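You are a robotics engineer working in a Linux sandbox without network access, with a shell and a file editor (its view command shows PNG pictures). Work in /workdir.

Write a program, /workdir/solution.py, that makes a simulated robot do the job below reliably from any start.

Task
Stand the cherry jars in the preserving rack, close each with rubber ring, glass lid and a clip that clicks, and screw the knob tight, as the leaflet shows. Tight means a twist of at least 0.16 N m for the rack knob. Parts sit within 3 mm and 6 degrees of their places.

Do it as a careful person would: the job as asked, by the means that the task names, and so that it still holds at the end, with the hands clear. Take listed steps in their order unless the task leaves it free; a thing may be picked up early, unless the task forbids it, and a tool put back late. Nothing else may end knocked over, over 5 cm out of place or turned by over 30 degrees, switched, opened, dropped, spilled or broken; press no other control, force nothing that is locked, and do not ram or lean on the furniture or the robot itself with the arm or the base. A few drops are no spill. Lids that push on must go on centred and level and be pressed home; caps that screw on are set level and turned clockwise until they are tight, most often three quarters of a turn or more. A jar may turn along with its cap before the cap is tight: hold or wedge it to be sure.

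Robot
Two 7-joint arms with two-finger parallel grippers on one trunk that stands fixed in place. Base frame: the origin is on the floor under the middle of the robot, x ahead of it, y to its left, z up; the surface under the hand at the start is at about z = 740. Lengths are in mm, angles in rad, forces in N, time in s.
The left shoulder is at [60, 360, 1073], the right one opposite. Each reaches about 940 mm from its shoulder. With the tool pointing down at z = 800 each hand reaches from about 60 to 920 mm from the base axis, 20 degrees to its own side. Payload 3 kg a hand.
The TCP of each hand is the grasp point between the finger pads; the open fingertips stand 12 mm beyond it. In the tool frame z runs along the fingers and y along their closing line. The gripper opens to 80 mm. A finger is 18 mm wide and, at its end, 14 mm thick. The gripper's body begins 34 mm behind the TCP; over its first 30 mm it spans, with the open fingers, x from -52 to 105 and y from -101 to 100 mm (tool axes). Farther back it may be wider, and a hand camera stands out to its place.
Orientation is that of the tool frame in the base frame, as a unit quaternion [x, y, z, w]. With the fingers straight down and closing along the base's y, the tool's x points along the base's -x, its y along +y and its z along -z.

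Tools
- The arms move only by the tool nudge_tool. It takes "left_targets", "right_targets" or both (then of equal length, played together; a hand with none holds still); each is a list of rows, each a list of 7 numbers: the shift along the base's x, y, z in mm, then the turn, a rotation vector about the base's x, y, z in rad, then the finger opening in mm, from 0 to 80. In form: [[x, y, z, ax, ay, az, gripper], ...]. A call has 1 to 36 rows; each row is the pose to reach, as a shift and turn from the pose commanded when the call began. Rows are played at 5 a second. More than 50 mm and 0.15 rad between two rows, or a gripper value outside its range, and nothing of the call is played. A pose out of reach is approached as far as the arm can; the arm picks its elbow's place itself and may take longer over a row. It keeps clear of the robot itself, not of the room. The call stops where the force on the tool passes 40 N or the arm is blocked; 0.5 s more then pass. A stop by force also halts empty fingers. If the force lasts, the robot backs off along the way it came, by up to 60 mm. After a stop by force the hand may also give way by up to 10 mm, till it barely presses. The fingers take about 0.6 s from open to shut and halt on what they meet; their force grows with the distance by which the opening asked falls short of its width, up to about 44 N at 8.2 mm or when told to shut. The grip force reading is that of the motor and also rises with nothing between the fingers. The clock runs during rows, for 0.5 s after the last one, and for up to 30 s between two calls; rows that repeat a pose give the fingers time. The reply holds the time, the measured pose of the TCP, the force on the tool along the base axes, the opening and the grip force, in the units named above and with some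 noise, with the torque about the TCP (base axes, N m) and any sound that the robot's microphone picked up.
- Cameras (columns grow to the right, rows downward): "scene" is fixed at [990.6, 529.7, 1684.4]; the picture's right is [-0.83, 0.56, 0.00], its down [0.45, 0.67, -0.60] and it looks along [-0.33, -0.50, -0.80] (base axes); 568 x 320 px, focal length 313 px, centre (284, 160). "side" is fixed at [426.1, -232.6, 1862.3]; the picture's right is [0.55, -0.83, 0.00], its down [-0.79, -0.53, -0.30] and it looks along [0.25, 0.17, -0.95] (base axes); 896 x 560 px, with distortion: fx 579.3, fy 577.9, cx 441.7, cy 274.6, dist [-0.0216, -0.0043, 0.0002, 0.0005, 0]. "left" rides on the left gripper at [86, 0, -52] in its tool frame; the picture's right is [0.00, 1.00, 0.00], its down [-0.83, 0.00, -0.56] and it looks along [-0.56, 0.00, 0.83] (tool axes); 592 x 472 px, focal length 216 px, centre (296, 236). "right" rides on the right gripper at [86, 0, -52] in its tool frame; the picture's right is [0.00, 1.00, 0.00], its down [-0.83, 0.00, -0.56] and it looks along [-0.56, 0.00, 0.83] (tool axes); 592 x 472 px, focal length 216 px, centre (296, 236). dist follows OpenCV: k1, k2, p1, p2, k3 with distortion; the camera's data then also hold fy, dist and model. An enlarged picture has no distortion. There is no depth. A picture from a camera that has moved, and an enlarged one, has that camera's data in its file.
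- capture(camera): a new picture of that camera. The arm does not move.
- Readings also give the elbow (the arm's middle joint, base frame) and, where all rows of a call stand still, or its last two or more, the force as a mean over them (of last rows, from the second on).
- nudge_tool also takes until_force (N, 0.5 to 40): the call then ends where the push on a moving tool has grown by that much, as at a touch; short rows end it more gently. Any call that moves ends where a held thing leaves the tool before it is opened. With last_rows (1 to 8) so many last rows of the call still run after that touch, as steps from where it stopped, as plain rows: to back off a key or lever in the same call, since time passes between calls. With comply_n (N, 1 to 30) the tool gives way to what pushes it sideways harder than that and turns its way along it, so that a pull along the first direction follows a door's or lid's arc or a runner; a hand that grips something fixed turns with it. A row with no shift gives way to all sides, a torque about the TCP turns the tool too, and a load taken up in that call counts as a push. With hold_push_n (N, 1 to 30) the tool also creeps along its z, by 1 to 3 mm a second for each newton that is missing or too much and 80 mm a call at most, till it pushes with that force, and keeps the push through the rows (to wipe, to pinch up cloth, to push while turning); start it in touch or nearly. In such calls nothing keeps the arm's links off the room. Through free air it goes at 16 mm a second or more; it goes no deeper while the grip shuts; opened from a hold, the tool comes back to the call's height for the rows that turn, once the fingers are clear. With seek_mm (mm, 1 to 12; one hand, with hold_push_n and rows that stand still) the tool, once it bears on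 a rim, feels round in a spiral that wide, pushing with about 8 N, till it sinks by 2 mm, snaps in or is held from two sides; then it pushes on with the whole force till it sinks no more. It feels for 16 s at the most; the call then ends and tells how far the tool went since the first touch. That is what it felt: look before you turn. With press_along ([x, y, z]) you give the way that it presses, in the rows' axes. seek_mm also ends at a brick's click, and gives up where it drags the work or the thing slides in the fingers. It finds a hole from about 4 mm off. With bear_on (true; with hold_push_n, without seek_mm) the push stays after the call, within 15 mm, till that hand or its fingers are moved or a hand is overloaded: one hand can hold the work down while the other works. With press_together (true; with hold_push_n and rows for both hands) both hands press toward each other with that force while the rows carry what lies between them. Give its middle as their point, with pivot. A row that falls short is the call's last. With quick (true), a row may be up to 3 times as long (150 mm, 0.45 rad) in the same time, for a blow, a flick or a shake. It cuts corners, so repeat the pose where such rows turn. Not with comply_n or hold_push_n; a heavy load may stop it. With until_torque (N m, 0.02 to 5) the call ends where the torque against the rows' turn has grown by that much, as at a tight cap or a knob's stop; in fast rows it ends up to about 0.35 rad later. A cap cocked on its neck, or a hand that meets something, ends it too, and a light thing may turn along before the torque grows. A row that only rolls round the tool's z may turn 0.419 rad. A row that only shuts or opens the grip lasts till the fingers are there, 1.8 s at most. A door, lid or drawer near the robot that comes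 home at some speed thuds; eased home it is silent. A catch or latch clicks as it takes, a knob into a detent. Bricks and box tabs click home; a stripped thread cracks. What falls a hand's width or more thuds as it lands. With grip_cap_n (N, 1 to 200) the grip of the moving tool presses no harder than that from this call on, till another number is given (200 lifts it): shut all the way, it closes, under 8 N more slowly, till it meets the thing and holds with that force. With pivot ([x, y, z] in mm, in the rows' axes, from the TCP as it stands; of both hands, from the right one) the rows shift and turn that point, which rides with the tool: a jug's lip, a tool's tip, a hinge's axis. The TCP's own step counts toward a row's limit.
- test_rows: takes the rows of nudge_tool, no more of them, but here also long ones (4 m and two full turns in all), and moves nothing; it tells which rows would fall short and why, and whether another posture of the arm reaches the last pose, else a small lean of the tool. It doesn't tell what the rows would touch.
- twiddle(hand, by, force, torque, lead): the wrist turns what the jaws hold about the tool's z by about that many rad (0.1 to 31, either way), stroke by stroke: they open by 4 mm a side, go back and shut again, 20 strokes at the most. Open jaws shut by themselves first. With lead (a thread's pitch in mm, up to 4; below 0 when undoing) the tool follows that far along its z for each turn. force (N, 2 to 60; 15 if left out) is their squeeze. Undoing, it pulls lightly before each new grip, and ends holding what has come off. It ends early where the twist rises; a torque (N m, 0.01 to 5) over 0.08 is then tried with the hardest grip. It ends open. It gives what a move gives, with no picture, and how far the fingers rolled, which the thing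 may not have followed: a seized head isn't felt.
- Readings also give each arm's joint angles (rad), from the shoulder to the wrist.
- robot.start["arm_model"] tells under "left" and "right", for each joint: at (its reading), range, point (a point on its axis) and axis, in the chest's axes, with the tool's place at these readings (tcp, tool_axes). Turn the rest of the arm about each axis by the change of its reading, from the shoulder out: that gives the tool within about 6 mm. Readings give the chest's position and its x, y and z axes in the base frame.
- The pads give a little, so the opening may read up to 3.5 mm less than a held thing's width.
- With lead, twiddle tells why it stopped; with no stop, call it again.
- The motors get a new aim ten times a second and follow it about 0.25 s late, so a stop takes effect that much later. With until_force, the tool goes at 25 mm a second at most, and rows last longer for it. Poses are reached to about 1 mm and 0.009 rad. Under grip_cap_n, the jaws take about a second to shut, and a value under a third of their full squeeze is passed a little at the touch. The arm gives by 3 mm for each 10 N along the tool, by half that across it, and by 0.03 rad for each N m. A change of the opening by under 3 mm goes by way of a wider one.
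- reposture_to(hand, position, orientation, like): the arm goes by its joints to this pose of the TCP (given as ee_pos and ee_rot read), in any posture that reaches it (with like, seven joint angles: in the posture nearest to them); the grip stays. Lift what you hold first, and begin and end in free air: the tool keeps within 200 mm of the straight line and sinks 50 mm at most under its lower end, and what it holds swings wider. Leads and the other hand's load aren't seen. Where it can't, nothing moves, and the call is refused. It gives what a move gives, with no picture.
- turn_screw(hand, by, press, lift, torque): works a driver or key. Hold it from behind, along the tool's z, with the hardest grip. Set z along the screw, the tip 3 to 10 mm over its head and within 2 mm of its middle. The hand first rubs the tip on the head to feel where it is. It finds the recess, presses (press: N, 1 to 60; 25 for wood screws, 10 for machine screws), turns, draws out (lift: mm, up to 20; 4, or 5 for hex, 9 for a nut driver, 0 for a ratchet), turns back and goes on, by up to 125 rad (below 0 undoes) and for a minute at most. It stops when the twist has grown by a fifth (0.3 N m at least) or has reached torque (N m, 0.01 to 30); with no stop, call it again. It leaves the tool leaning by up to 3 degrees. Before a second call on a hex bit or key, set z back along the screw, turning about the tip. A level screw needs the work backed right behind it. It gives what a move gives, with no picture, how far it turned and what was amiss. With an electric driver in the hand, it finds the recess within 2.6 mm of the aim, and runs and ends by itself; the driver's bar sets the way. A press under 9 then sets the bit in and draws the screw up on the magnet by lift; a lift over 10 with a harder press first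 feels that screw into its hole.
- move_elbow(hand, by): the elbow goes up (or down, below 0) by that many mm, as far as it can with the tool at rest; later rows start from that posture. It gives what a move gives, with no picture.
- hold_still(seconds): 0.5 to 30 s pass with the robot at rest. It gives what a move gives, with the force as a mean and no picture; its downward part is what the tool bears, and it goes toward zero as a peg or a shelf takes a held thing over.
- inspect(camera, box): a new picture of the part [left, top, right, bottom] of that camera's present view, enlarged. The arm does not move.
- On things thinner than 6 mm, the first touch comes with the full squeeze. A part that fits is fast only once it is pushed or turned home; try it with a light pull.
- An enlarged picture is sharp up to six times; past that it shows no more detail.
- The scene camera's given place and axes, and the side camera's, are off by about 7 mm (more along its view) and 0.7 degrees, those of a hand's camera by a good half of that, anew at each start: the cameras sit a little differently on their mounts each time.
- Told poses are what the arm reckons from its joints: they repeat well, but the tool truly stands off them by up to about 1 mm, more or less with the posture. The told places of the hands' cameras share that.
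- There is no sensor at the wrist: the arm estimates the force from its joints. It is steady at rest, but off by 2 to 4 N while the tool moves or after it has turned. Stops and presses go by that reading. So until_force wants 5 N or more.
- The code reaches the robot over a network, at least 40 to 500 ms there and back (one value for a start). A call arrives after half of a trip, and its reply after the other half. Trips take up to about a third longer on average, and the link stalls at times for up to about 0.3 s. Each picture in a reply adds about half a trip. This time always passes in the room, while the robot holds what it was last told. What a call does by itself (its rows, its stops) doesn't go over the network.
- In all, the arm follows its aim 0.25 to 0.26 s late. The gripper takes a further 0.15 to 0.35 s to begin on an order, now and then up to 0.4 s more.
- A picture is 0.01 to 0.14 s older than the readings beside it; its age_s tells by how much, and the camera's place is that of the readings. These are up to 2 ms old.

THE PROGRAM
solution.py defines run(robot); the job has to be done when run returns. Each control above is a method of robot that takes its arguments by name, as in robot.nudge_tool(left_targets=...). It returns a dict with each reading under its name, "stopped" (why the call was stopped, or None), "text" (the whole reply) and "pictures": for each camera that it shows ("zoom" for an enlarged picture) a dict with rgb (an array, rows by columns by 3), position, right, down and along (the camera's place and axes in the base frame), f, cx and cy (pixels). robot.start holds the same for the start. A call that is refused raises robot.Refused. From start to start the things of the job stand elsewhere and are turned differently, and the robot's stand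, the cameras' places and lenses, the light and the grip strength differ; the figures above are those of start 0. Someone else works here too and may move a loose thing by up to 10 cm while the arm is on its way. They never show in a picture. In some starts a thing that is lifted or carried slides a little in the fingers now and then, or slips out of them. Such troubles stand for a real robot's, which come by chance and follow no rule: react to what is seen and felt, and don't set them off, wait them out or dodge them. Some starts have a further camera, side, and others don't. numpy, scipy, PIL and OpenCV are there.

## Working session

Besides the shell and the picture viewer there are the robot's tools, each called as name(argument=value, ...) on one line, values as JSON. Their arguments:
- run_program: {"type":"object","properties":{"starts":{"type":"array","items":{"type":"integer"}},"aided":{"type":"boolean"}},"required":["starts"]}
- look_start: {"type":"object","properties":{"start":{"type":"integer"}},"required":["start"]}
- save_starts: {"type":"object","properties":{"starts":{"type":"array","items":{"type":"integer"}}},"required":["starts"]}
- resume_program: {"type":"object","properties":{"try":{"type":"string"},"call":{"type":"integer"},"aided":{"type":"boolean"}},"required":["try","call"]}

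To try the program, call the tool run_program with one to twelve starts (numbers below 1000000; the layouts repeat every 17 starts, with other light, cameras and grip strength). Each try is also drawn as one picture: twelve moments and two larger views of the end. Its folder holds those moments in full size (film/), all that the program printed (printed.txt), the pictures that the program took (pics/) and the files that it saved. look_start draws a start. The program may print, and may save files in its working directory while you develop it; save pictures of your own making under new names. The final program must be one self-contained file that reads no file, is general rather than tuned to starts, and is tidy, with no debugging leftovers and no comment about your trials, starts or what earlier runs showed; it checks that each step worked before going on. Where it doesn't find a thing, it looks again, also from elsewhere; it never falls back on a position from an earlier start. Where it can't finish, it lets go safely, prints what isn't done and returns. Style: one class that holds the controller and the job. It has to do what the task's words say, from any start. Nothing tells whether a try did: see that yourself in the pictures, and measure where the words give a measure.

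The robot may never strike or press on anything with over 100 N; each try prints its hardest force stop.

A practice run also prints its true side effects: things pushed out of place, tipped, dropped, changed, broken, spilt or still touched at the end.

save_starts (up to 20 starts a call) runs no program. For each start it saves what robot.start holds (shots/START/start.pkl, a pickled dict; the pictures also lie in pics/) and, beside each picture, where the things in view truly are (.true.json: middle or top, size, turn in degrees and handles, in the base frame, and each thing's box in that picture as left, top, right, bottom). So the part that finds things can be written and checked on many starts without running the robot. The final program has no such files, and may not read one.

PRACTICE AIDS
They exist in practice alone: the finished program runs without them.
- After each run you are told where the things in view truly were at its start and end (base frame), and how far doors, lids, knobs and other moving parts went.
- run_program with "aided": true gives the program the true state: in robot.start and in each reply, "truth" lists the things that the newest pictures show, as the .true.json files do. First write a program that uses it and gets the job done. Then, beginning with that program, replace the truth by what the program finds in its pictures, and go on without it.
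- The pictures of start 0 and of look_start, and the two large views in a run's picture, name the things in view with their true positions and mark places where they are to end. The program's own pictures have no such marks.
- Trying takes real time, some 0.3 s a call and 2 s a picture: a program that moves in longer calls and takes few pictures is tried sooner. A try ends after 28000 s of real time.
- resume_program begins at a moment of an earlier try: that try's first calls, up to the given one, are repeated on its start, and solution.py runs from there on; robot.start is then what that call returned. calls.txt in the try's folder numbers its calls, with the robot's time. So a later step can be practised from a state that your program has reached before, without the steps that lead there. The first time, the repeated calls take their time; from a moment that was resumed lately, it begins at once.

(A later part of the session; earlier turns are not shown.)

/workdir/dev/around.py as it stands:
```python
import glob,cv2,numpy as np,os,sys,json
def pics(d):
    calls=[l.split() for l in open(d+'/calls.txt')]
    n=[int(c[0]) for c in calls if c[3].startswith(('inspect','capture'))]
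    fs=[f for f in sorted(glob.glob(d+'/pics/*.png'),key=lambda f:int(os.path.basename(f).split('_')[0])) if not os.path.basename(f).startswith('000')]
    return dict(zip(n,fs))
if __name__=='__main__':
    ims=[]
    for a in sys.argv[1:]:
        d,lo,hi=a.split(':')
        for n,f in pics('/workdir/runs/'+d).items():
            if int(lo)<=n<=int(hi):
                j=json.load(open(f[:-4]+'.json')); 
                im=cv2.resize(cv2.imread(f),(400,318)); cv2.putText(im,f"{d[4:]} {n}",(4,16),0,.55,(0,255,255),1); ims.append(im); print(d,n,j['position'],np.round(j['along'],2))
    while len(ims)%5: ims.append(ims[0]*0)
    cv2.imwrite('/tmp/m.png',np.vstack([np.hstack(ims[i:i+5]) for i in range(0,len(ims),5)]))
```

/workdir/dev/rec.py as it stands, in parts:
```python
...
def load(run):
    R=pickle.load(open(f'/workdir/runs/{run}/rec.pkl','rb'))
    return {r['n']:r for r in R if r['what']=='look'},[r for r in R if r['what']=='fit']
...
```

View /tmp/e1.png

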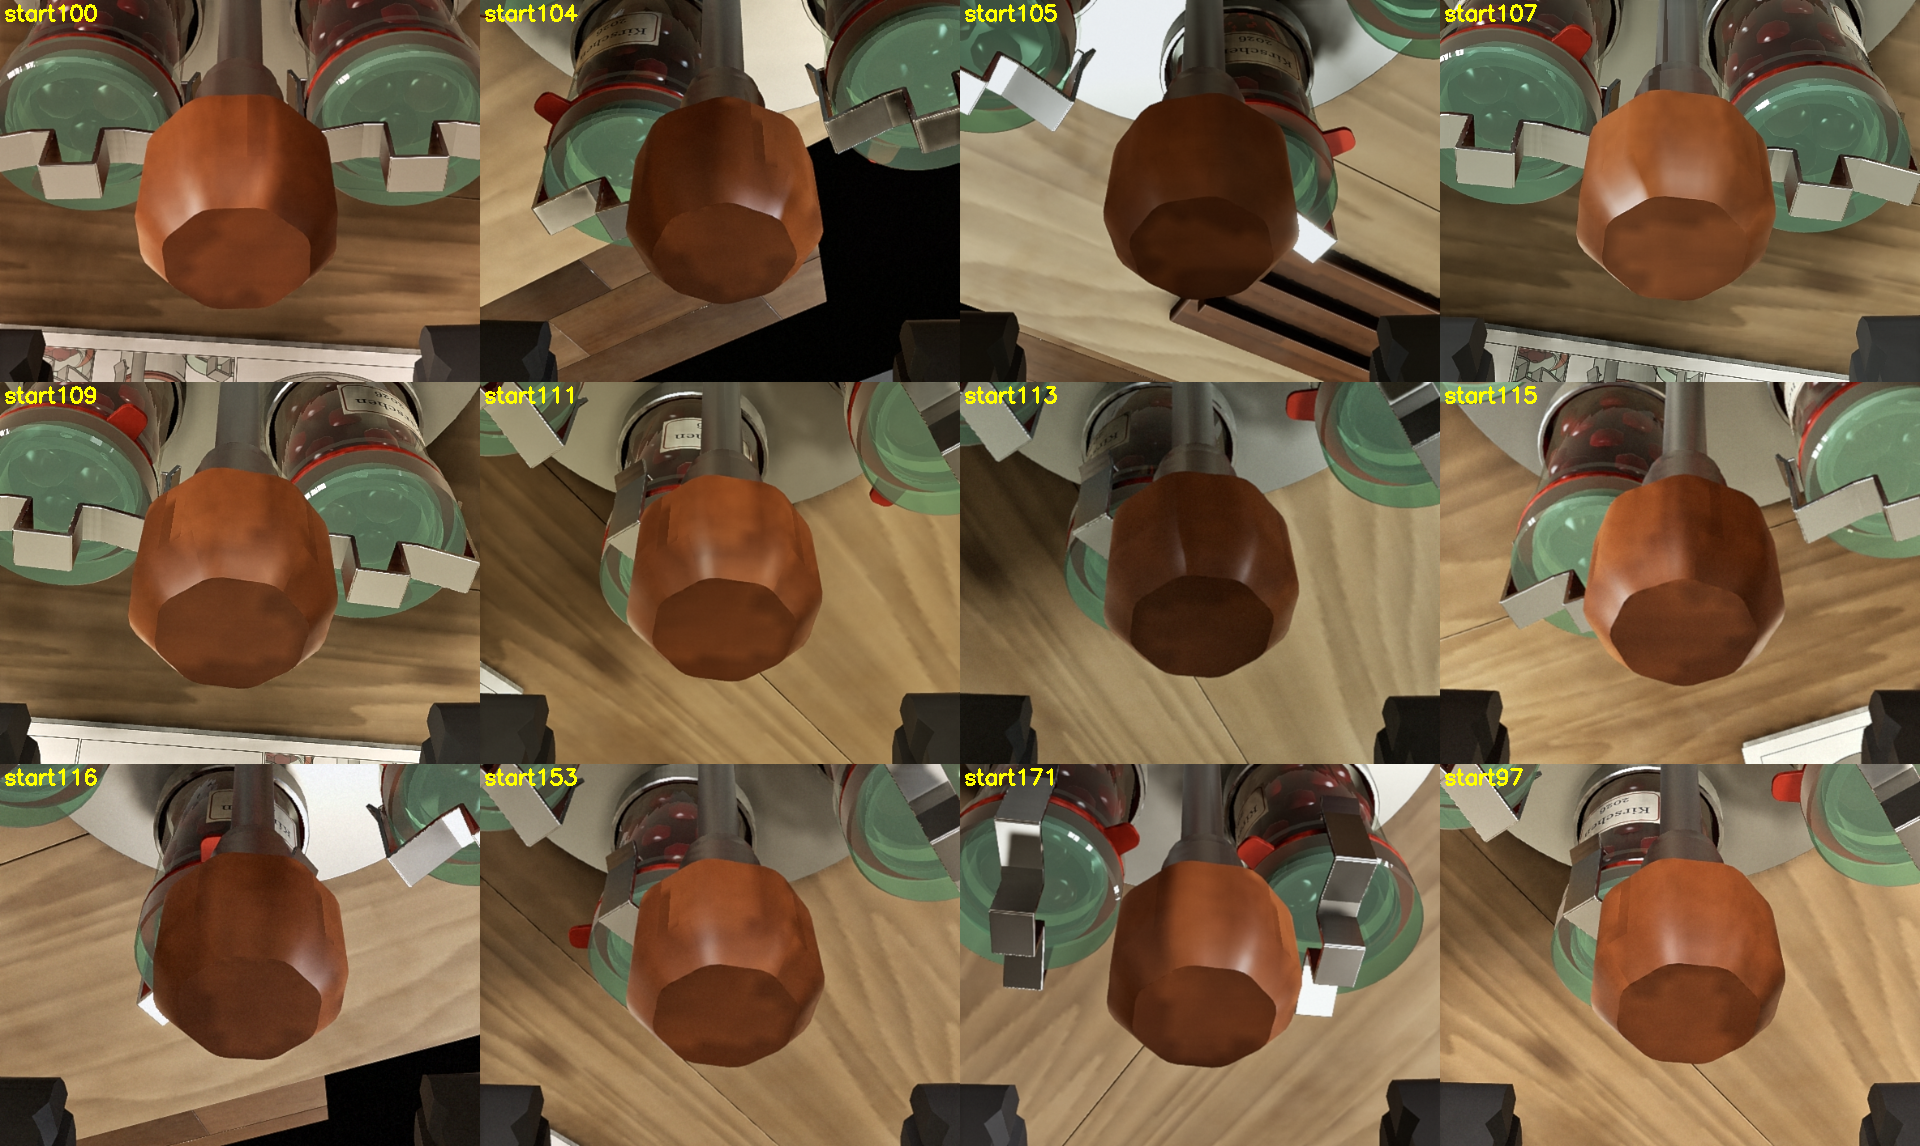

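View /tmp/m.png

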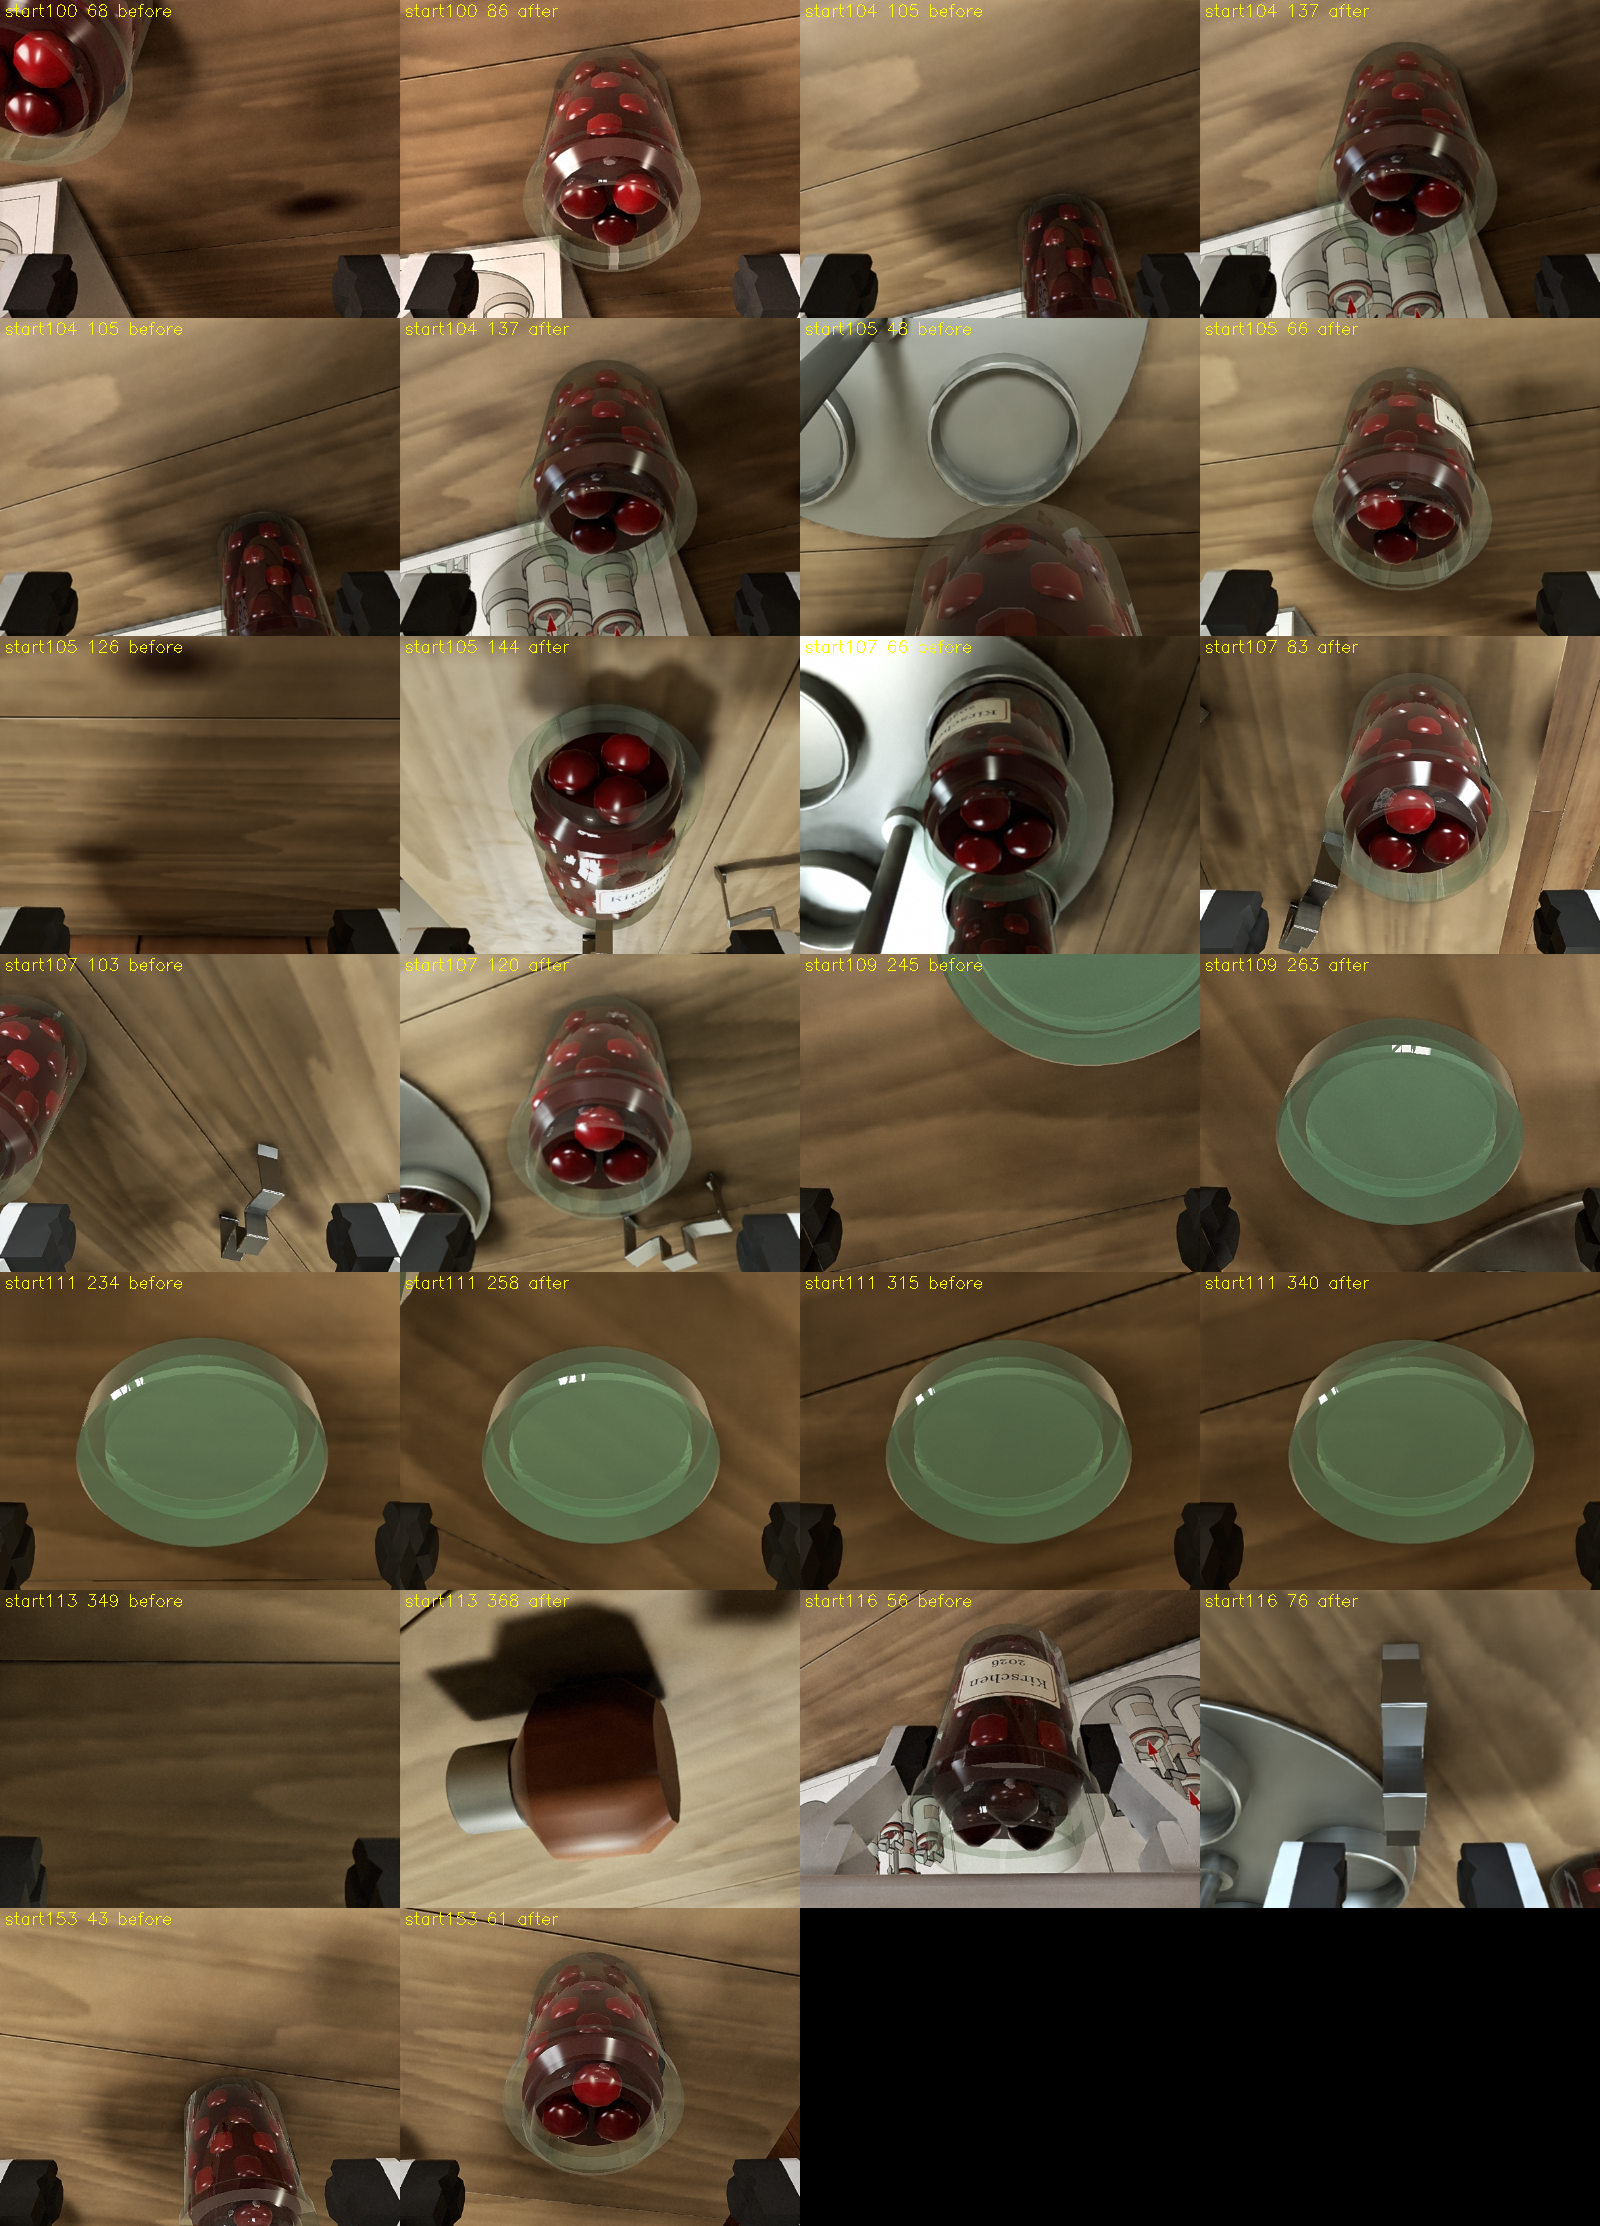

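```bash
cd /workdir/dev; for a in "030_start105 28 66" "030_start113 325 370" "030_start107 50 70" "030_start116 40 63" "030_start111 66 100"; do set -- $a; echo $1; sed -n "$2,$3p" ../runs/$1/calls.txt | awk 'NR>1{printf "%s:%.1f%s ", $1,$2-t,($4~/nudge/?"":substr($4,1,3))} {t=$2}'; echo; done; python3 around.py 030_start105:28:60 030_start113:335:364 | cut -c1-90
```

```text
030_start105
29:2.3 30:1.2 31:2.9 32:1.6 33:2.6 34:3.9 35:0.4ins 36:7.1 37:0.3ins 38:1.4ins 39:4.0 40:1.3 41:2.9 42:1.5 43:2.9 44:0.3ins 45:5.4 46:0.2ins 47:5.6 48:0.2ins 49:4.5 50:3.1 51:0.3cap 52:2.3 53:0.2cap 54:2.3 55:0.3cap 56:3.4 57:1.9 58:0.2cap 59:3.2 60:0.2cap 61:3.1 62:0.2cap 63:33.6 64:3.9 65:5.0 66:0.2ins 
030_start113
326:3.9 327:1.8 328:1.6 329:3.8 330:5.8 331:0.3ins 332:2.4 333:1.3 334:3.0 335:1.6 336:2.2 337:3.8 338:2.4 339:0.3ins 340:0.7ins 341:3.1 342:1.4 343:3.8 344:2.0 345:1.6 346:3.9 347:3.4 348:5.7 349:0.3ins 350:3.8 351:2.6 352:0.3cap 353:2.6 354:0.3cap 355:2.4 356:0.3cap 357:3.9 358:1.8 359:0.3cap 360:2.6 361:0.3cap 362:2.4 363:0.3cap 364:16.4 365:3.2 366:3.2 367:6.2 368:0.3ins 369:11.6 370:3.0 
030_start107
51:3.1 52:2.6 53:2.3 54:3.0 55:0.3ins 56:7.5 57:0.4ins 58:1.6ins 59:4.5 60:1.5 61:2.8 62:1.8 63:3.3 64:0.4ins 65:5.6 66:0.5ins 67:2.9 68:3.7 69:0.5cap 70:2.7 
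030_start116
41:2.1 42:9.1 43:3.3 44:4.3 45:0.4ins 46:2.6 47:1.3 48:3.1 49:1.9 50:2.3 51:2.9 52:0.4ins 53:3.1 54:2.3 55:6.3 56:0.4ins 57:3.5 58:2.9 59:2.1 60:2.1 61:3.3 62:0.4cap 63:2.7 
030_start111
67:1.2 68:2.9 69:2.4 70:2.2 71:3.3 72:0.2ins 73:7.2 74:0.2ins 75:1.5ins 76:4.3 77:1.2 78:1.9 79:1.2 80:1.7 81:1.2 82:1.8 83:1.2 84:2.0 85:1.3 86:1.7 87:1.1 88:1.8 89:1.2 90:1.8 91:1.2 92:2.7 93:1.9 94:3.2 95:0.2ins 96:2.9 97:2.7 98:4.2 99:0.3ins 100:2.4 
030_start105 28 [326.6, 473.5, 898.9] [ 0.53  0.2  -0.83]
030_start105 35 [541.4, 50.4, 1020.7] [ 0.56 -0.04 -0.83]
030_start105 37 [540.3, 52.8, 912.2] [ 0.56 -0.04 -0.83]
030_start105 38 [540.3, 52.7, 912.3] [ 0.56 -0.04 -0.83]
030_start105 44 [541.3, 52.3, 904.8] [ 0.56 -0.04 -0.83]
030_start105 46 [541.2, 52.1, 932.5] [ 0.56 -0.04 -0.83]
030_start105 48 [541.6, 51.7, 962.7] [ 0.56 -0.04 -0.83]
030_start105 51 [431.8, 460.3, 1217.7] [ 0.39  0.   -0.92]
030_start105 53 [571.9, 259.2, 1217.4] [ 0.39  0.   -0.92]
030_start105 55 [411.2, 69.9, 1218.1] [ 0.39  0.   -0.92]
030_start105 58 [431.9, -399.0, 1217.9] [ 0.39  0.   -0.92]
030_start105 60 [572.3, -201.1, 1218.3] [ 0.39  0.   -0.92]
030_start113 339 [520.0, 11.7, 977.9] [ 0.55  0.11 -0.83]
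030_start113 340 [520.0, 11.6, 978.0] [ 0.55  0.11 -0.83]
030_start113 349 [653.7, -283.4, 860.0] [ 0.56  0.   -0.83]
030_start113 352 [432.4, -399.4, 1217.7] [ 0.39  0.   -0.92]
030_start113 354 [572.6, -199.0, 1217.9] [ 0.39  0.   -0.92]
030_start113 356 [413.2, -9.6, 1217.8] [ 0.39 -0.   -0.92]
030_start113 359 [433.0, 460.4, 1217.3] [ 0.39 -0.   -0.92]
030_start113 361 [573.7, 260.4, 1217.7] [ 0.38  0.   -0.92]
030_start113 363 [413.2, 70.5, 1217.4] [ 0.38  0.   -0.92]
```

View /tmp/m.png

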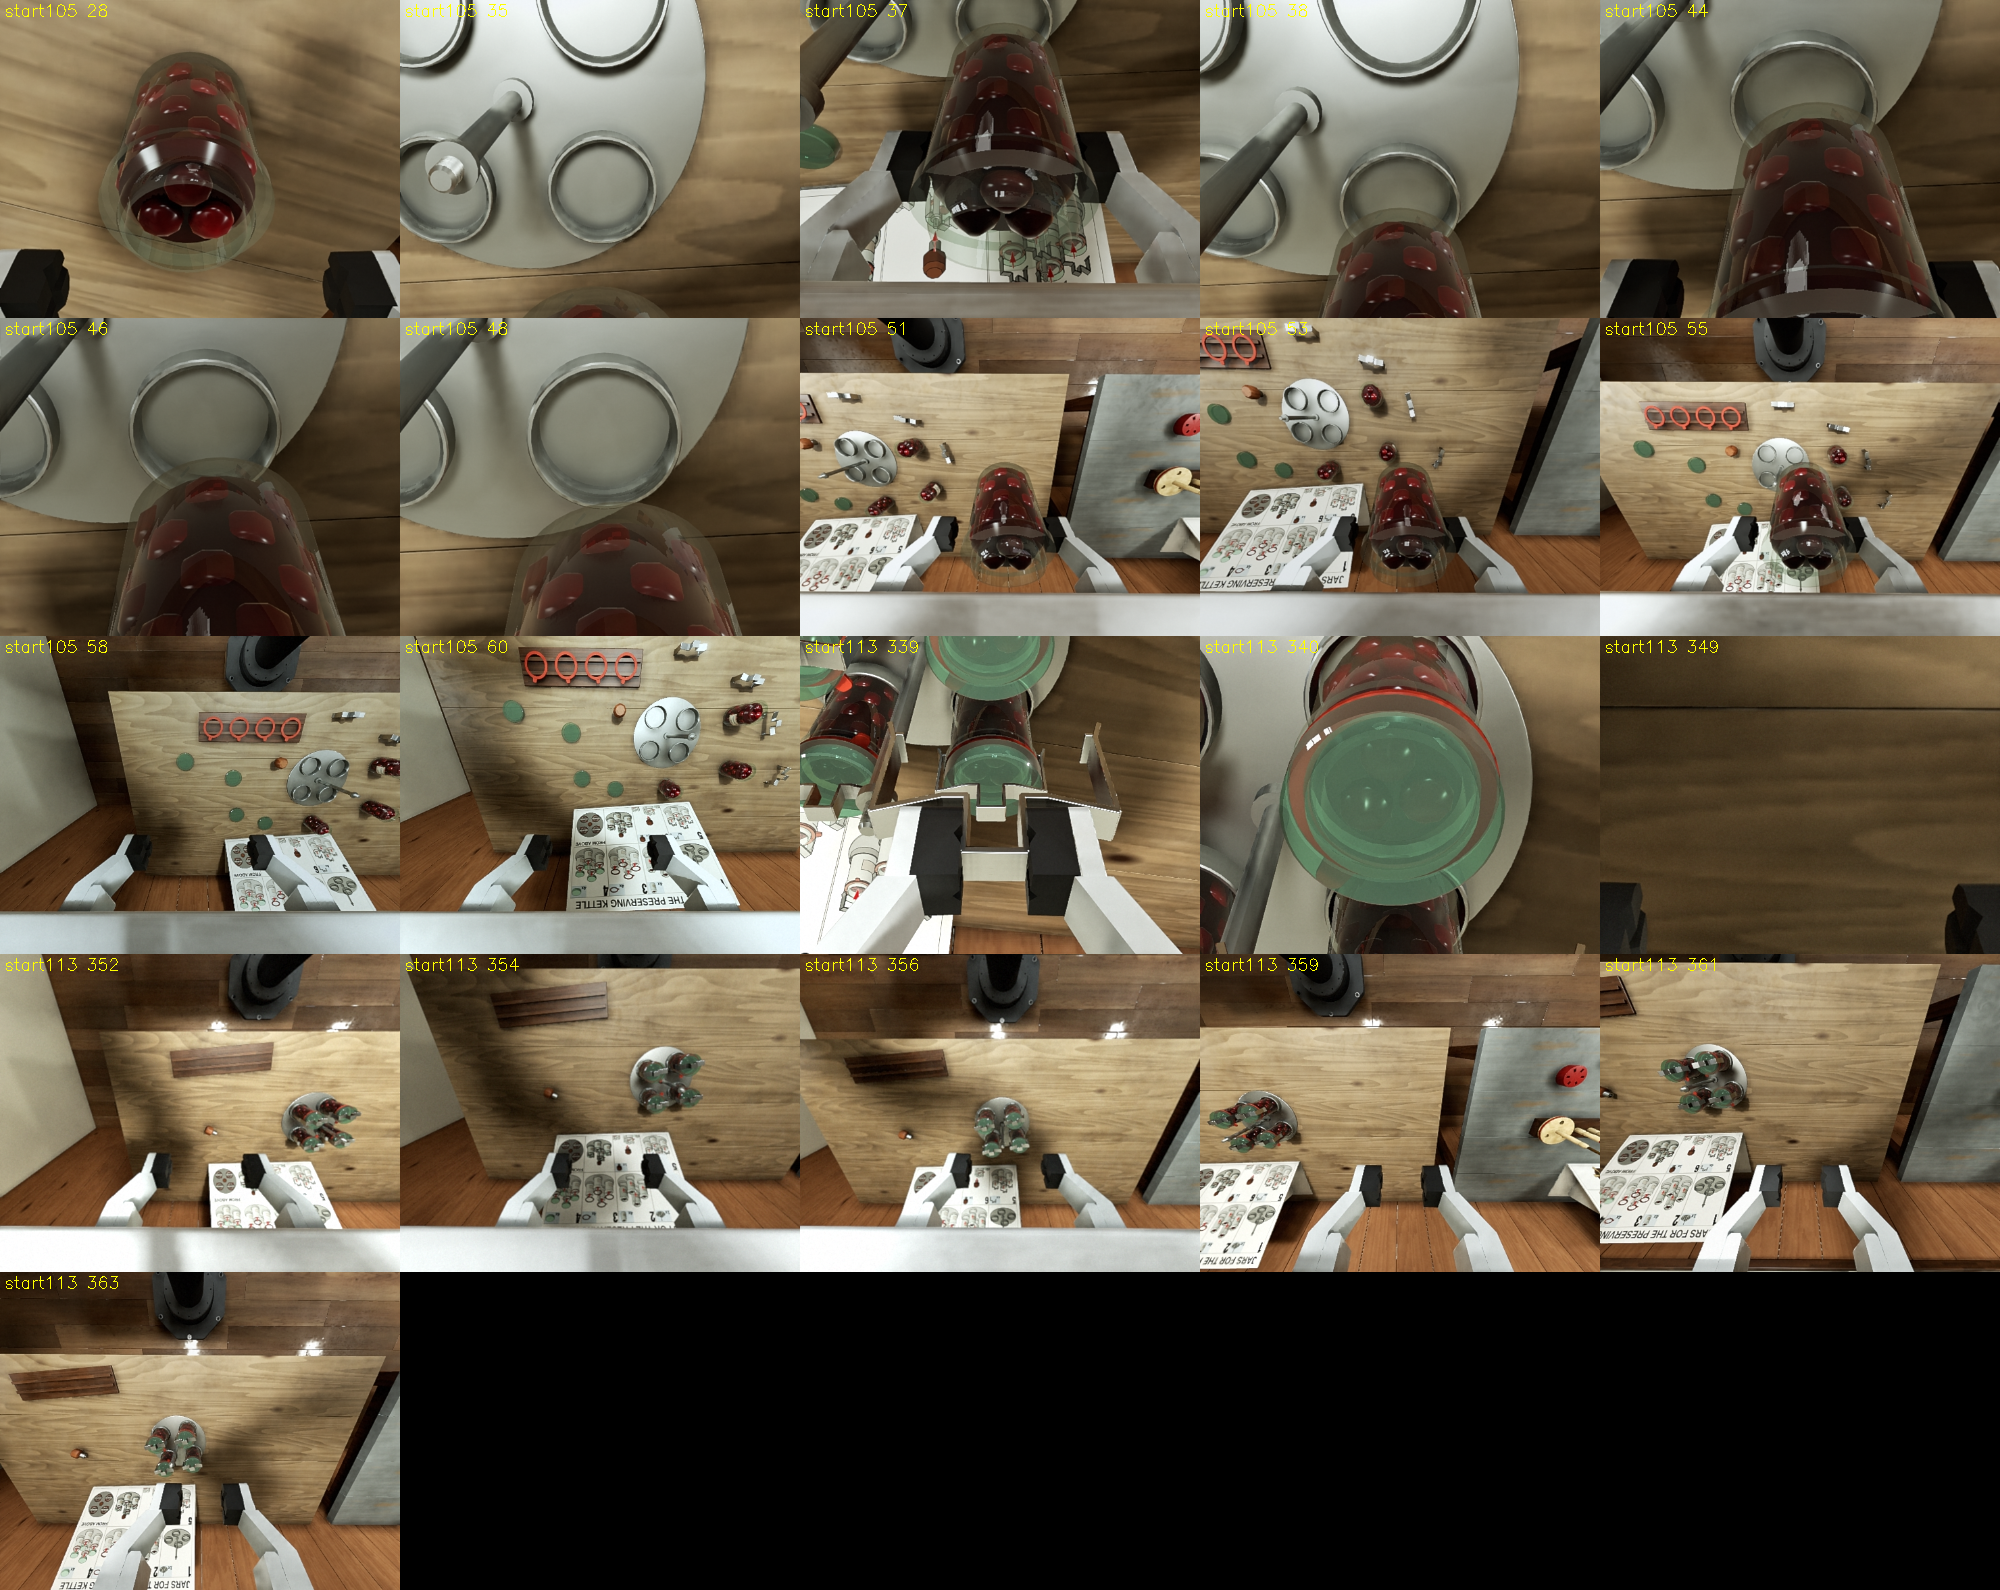

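```bash
cd /workdir/dev; python3 around.py 030_start107:55:66 030_start111:72:95 030_start116:45:76 | cut -c1-90 | head -30; cp /tmp/m.png /tmp/m1.png
python3 - <<'E'
import glob,cv2,numpy as np,os,json
from around import pics
d='/workdir/runs/030_start113'
for n,f in pics(d).items():
    j=json.load(open(f[:-4]+'.json'))
    if n>20 and j['position'][1]<-100: print(n,j['position'],np.round(j['along'],2),[l.split()[1] for l in open(d+'/calls.txt') if l.split()[0]==str(n)])
fs=sorted(glob.glob(d+'/film/*'))
ims=[]
for f in fs:
    im=cv2.imread(f); cv2.putText(im,os.path.basename(f),(4,16),0,.55,(0,255,255),1); ims.append(im)
cv2.imwrite('/tmp/m2.png',np.vstack([np.hstack(ims[i:i+3]) for i in range(0,12,3)]))
E
```

```text
030_start107 55 [552.0, 141.0, 1020.9] [ 0.07 -0.55 -0.83]
030_start107 57 [552.1, 139.3, 913.7] [ 0.07 -0.55 -0.83]
030_start107 58 [552.1, 139.3, 913.7] [ 0.07 -0.55 -0.83]
030_start107 64 [551.6, 138.6, 906.1] [ 0.07 -0.56 -0.83]
030_start107 66 [551.4, 138.8, 933.6] [ 0.07 -0.56 -0.83]
030_start111 72 [728.9, 38.4, 1021.1] [-0.01 -0.56 -0.83]
030_start111 74 [730.2, 38.8, 912.2] [-0.01 -0.56 -0.83]
030_start111 75 [730.2, 38.8, 912.3] [-0.01 -0.56 -0.83]
030_start111 95 [732.1, 37.0, 904.5] [-0.01 -0.56 -0.83]
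030_start116 45 [561.6, 225.6, 898.2] [ 0.56 -0.09 -0.83]
030_start116 52 [565.3, 74.7, 1021.9] [ 0.15 -0.54 -0.83]
030_start116 56 [605.0, 135.2, 890.9] [ 0.49 -0.28 -0.83]
030_start116 62 [432.7, 461.6, 1216.7] [ 0.38 -0.01 -0.92]
030_start116 64 [571.7, 261.0, 1217.1] [ 0.38 -0.   -0.92]
030_start116 66 [411.7, 71.1, 1217.6] [ 0.39  0.   -0.92]
030_start116 69 [432.4, -399.6, 1218.1] [ 0.39  0.   -0.92]
030_start116 71 [572.5, -199.9, 1218.1] [ 0.39  0.   -0.92]
030_start116 73 [412.1, -9.4, 1218.3] [ 0.39 -0.   -0.92]
030_start116 76 [336.5, -143.3, 860.0] [ 0.29  0.48 -0.83]
124 [429.2, -373.0, 837.6] [ 0.24 -0.51 -0.83] ['318.0']
133 [729.3, -129.0, 939.3] [-0.11  0.55 -0.83] ['338.5']
134 [729.3, -129.1, 939.3] [-0.11  0.55 -0.83] ['340.7']
140 [728.9, -129.0, 901.2] [-0.11  0.55 -0.83] ['351.7']
144 [429.5, -457.5, 837.0] [ 0.19  0.53 -0.83] ['365.1']
163 [426.1, -384.6, 836.7] [ 0.18  0.54 -0.83] ['409.8']
171 [638.8, -146.7, 938.3] [-0.11  0.55 -0.83] ['426.6']
172 [638.8, -146.7, 938.3] [-0.11  0.55 -0.83] ['428.8']
178 [639.9, -148.6, 901.7] [-0.11  0.55 -0.83] ['439.9']
183 [406.5, -150.8, 837.0] [ 0.27 -0.5  -0.83] ['459.2']
203 [485.4, -295.0, 830.3] [ 0.55  0.1  -0.83] ['507.0']
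222 [629.5, -441.7, 830.3] [ 0.55 -0.09 -0.83] ['549.4']
241 [497.6, -478.0, 830.0] [ 0.53 -0.19 -0.83] ['593.7']
260 [579.5, -254.6, 828.9] [ 0.36  0.43 -0.83] ['636.6']
349 [653.7, -283.4, 860.0] [ 0.56  0.   -0.83] ['842.0']
352 [432.4, -399.4, 1217.7] [ 0.39  0.   -0.92] ['848.7']
354 [572.6, -199.0, 1217.9] [ 0.39  0.   -0.92] ['851.6']
368 [773.9, -447.3, 807.3] [-0.63  0.61 -0.48] ['895.2']
372 [652.7, -471.4, 807.2] [ 0.37  0.8  -0.48] ['916.3']
381 [699.9, -369.3, 921.1] [-0.16  0.44 -0.88] ['953.4']
389 [613.4, -387.0, 859.5] [ 0.53  0.19 -0.83] ['975.0']
```

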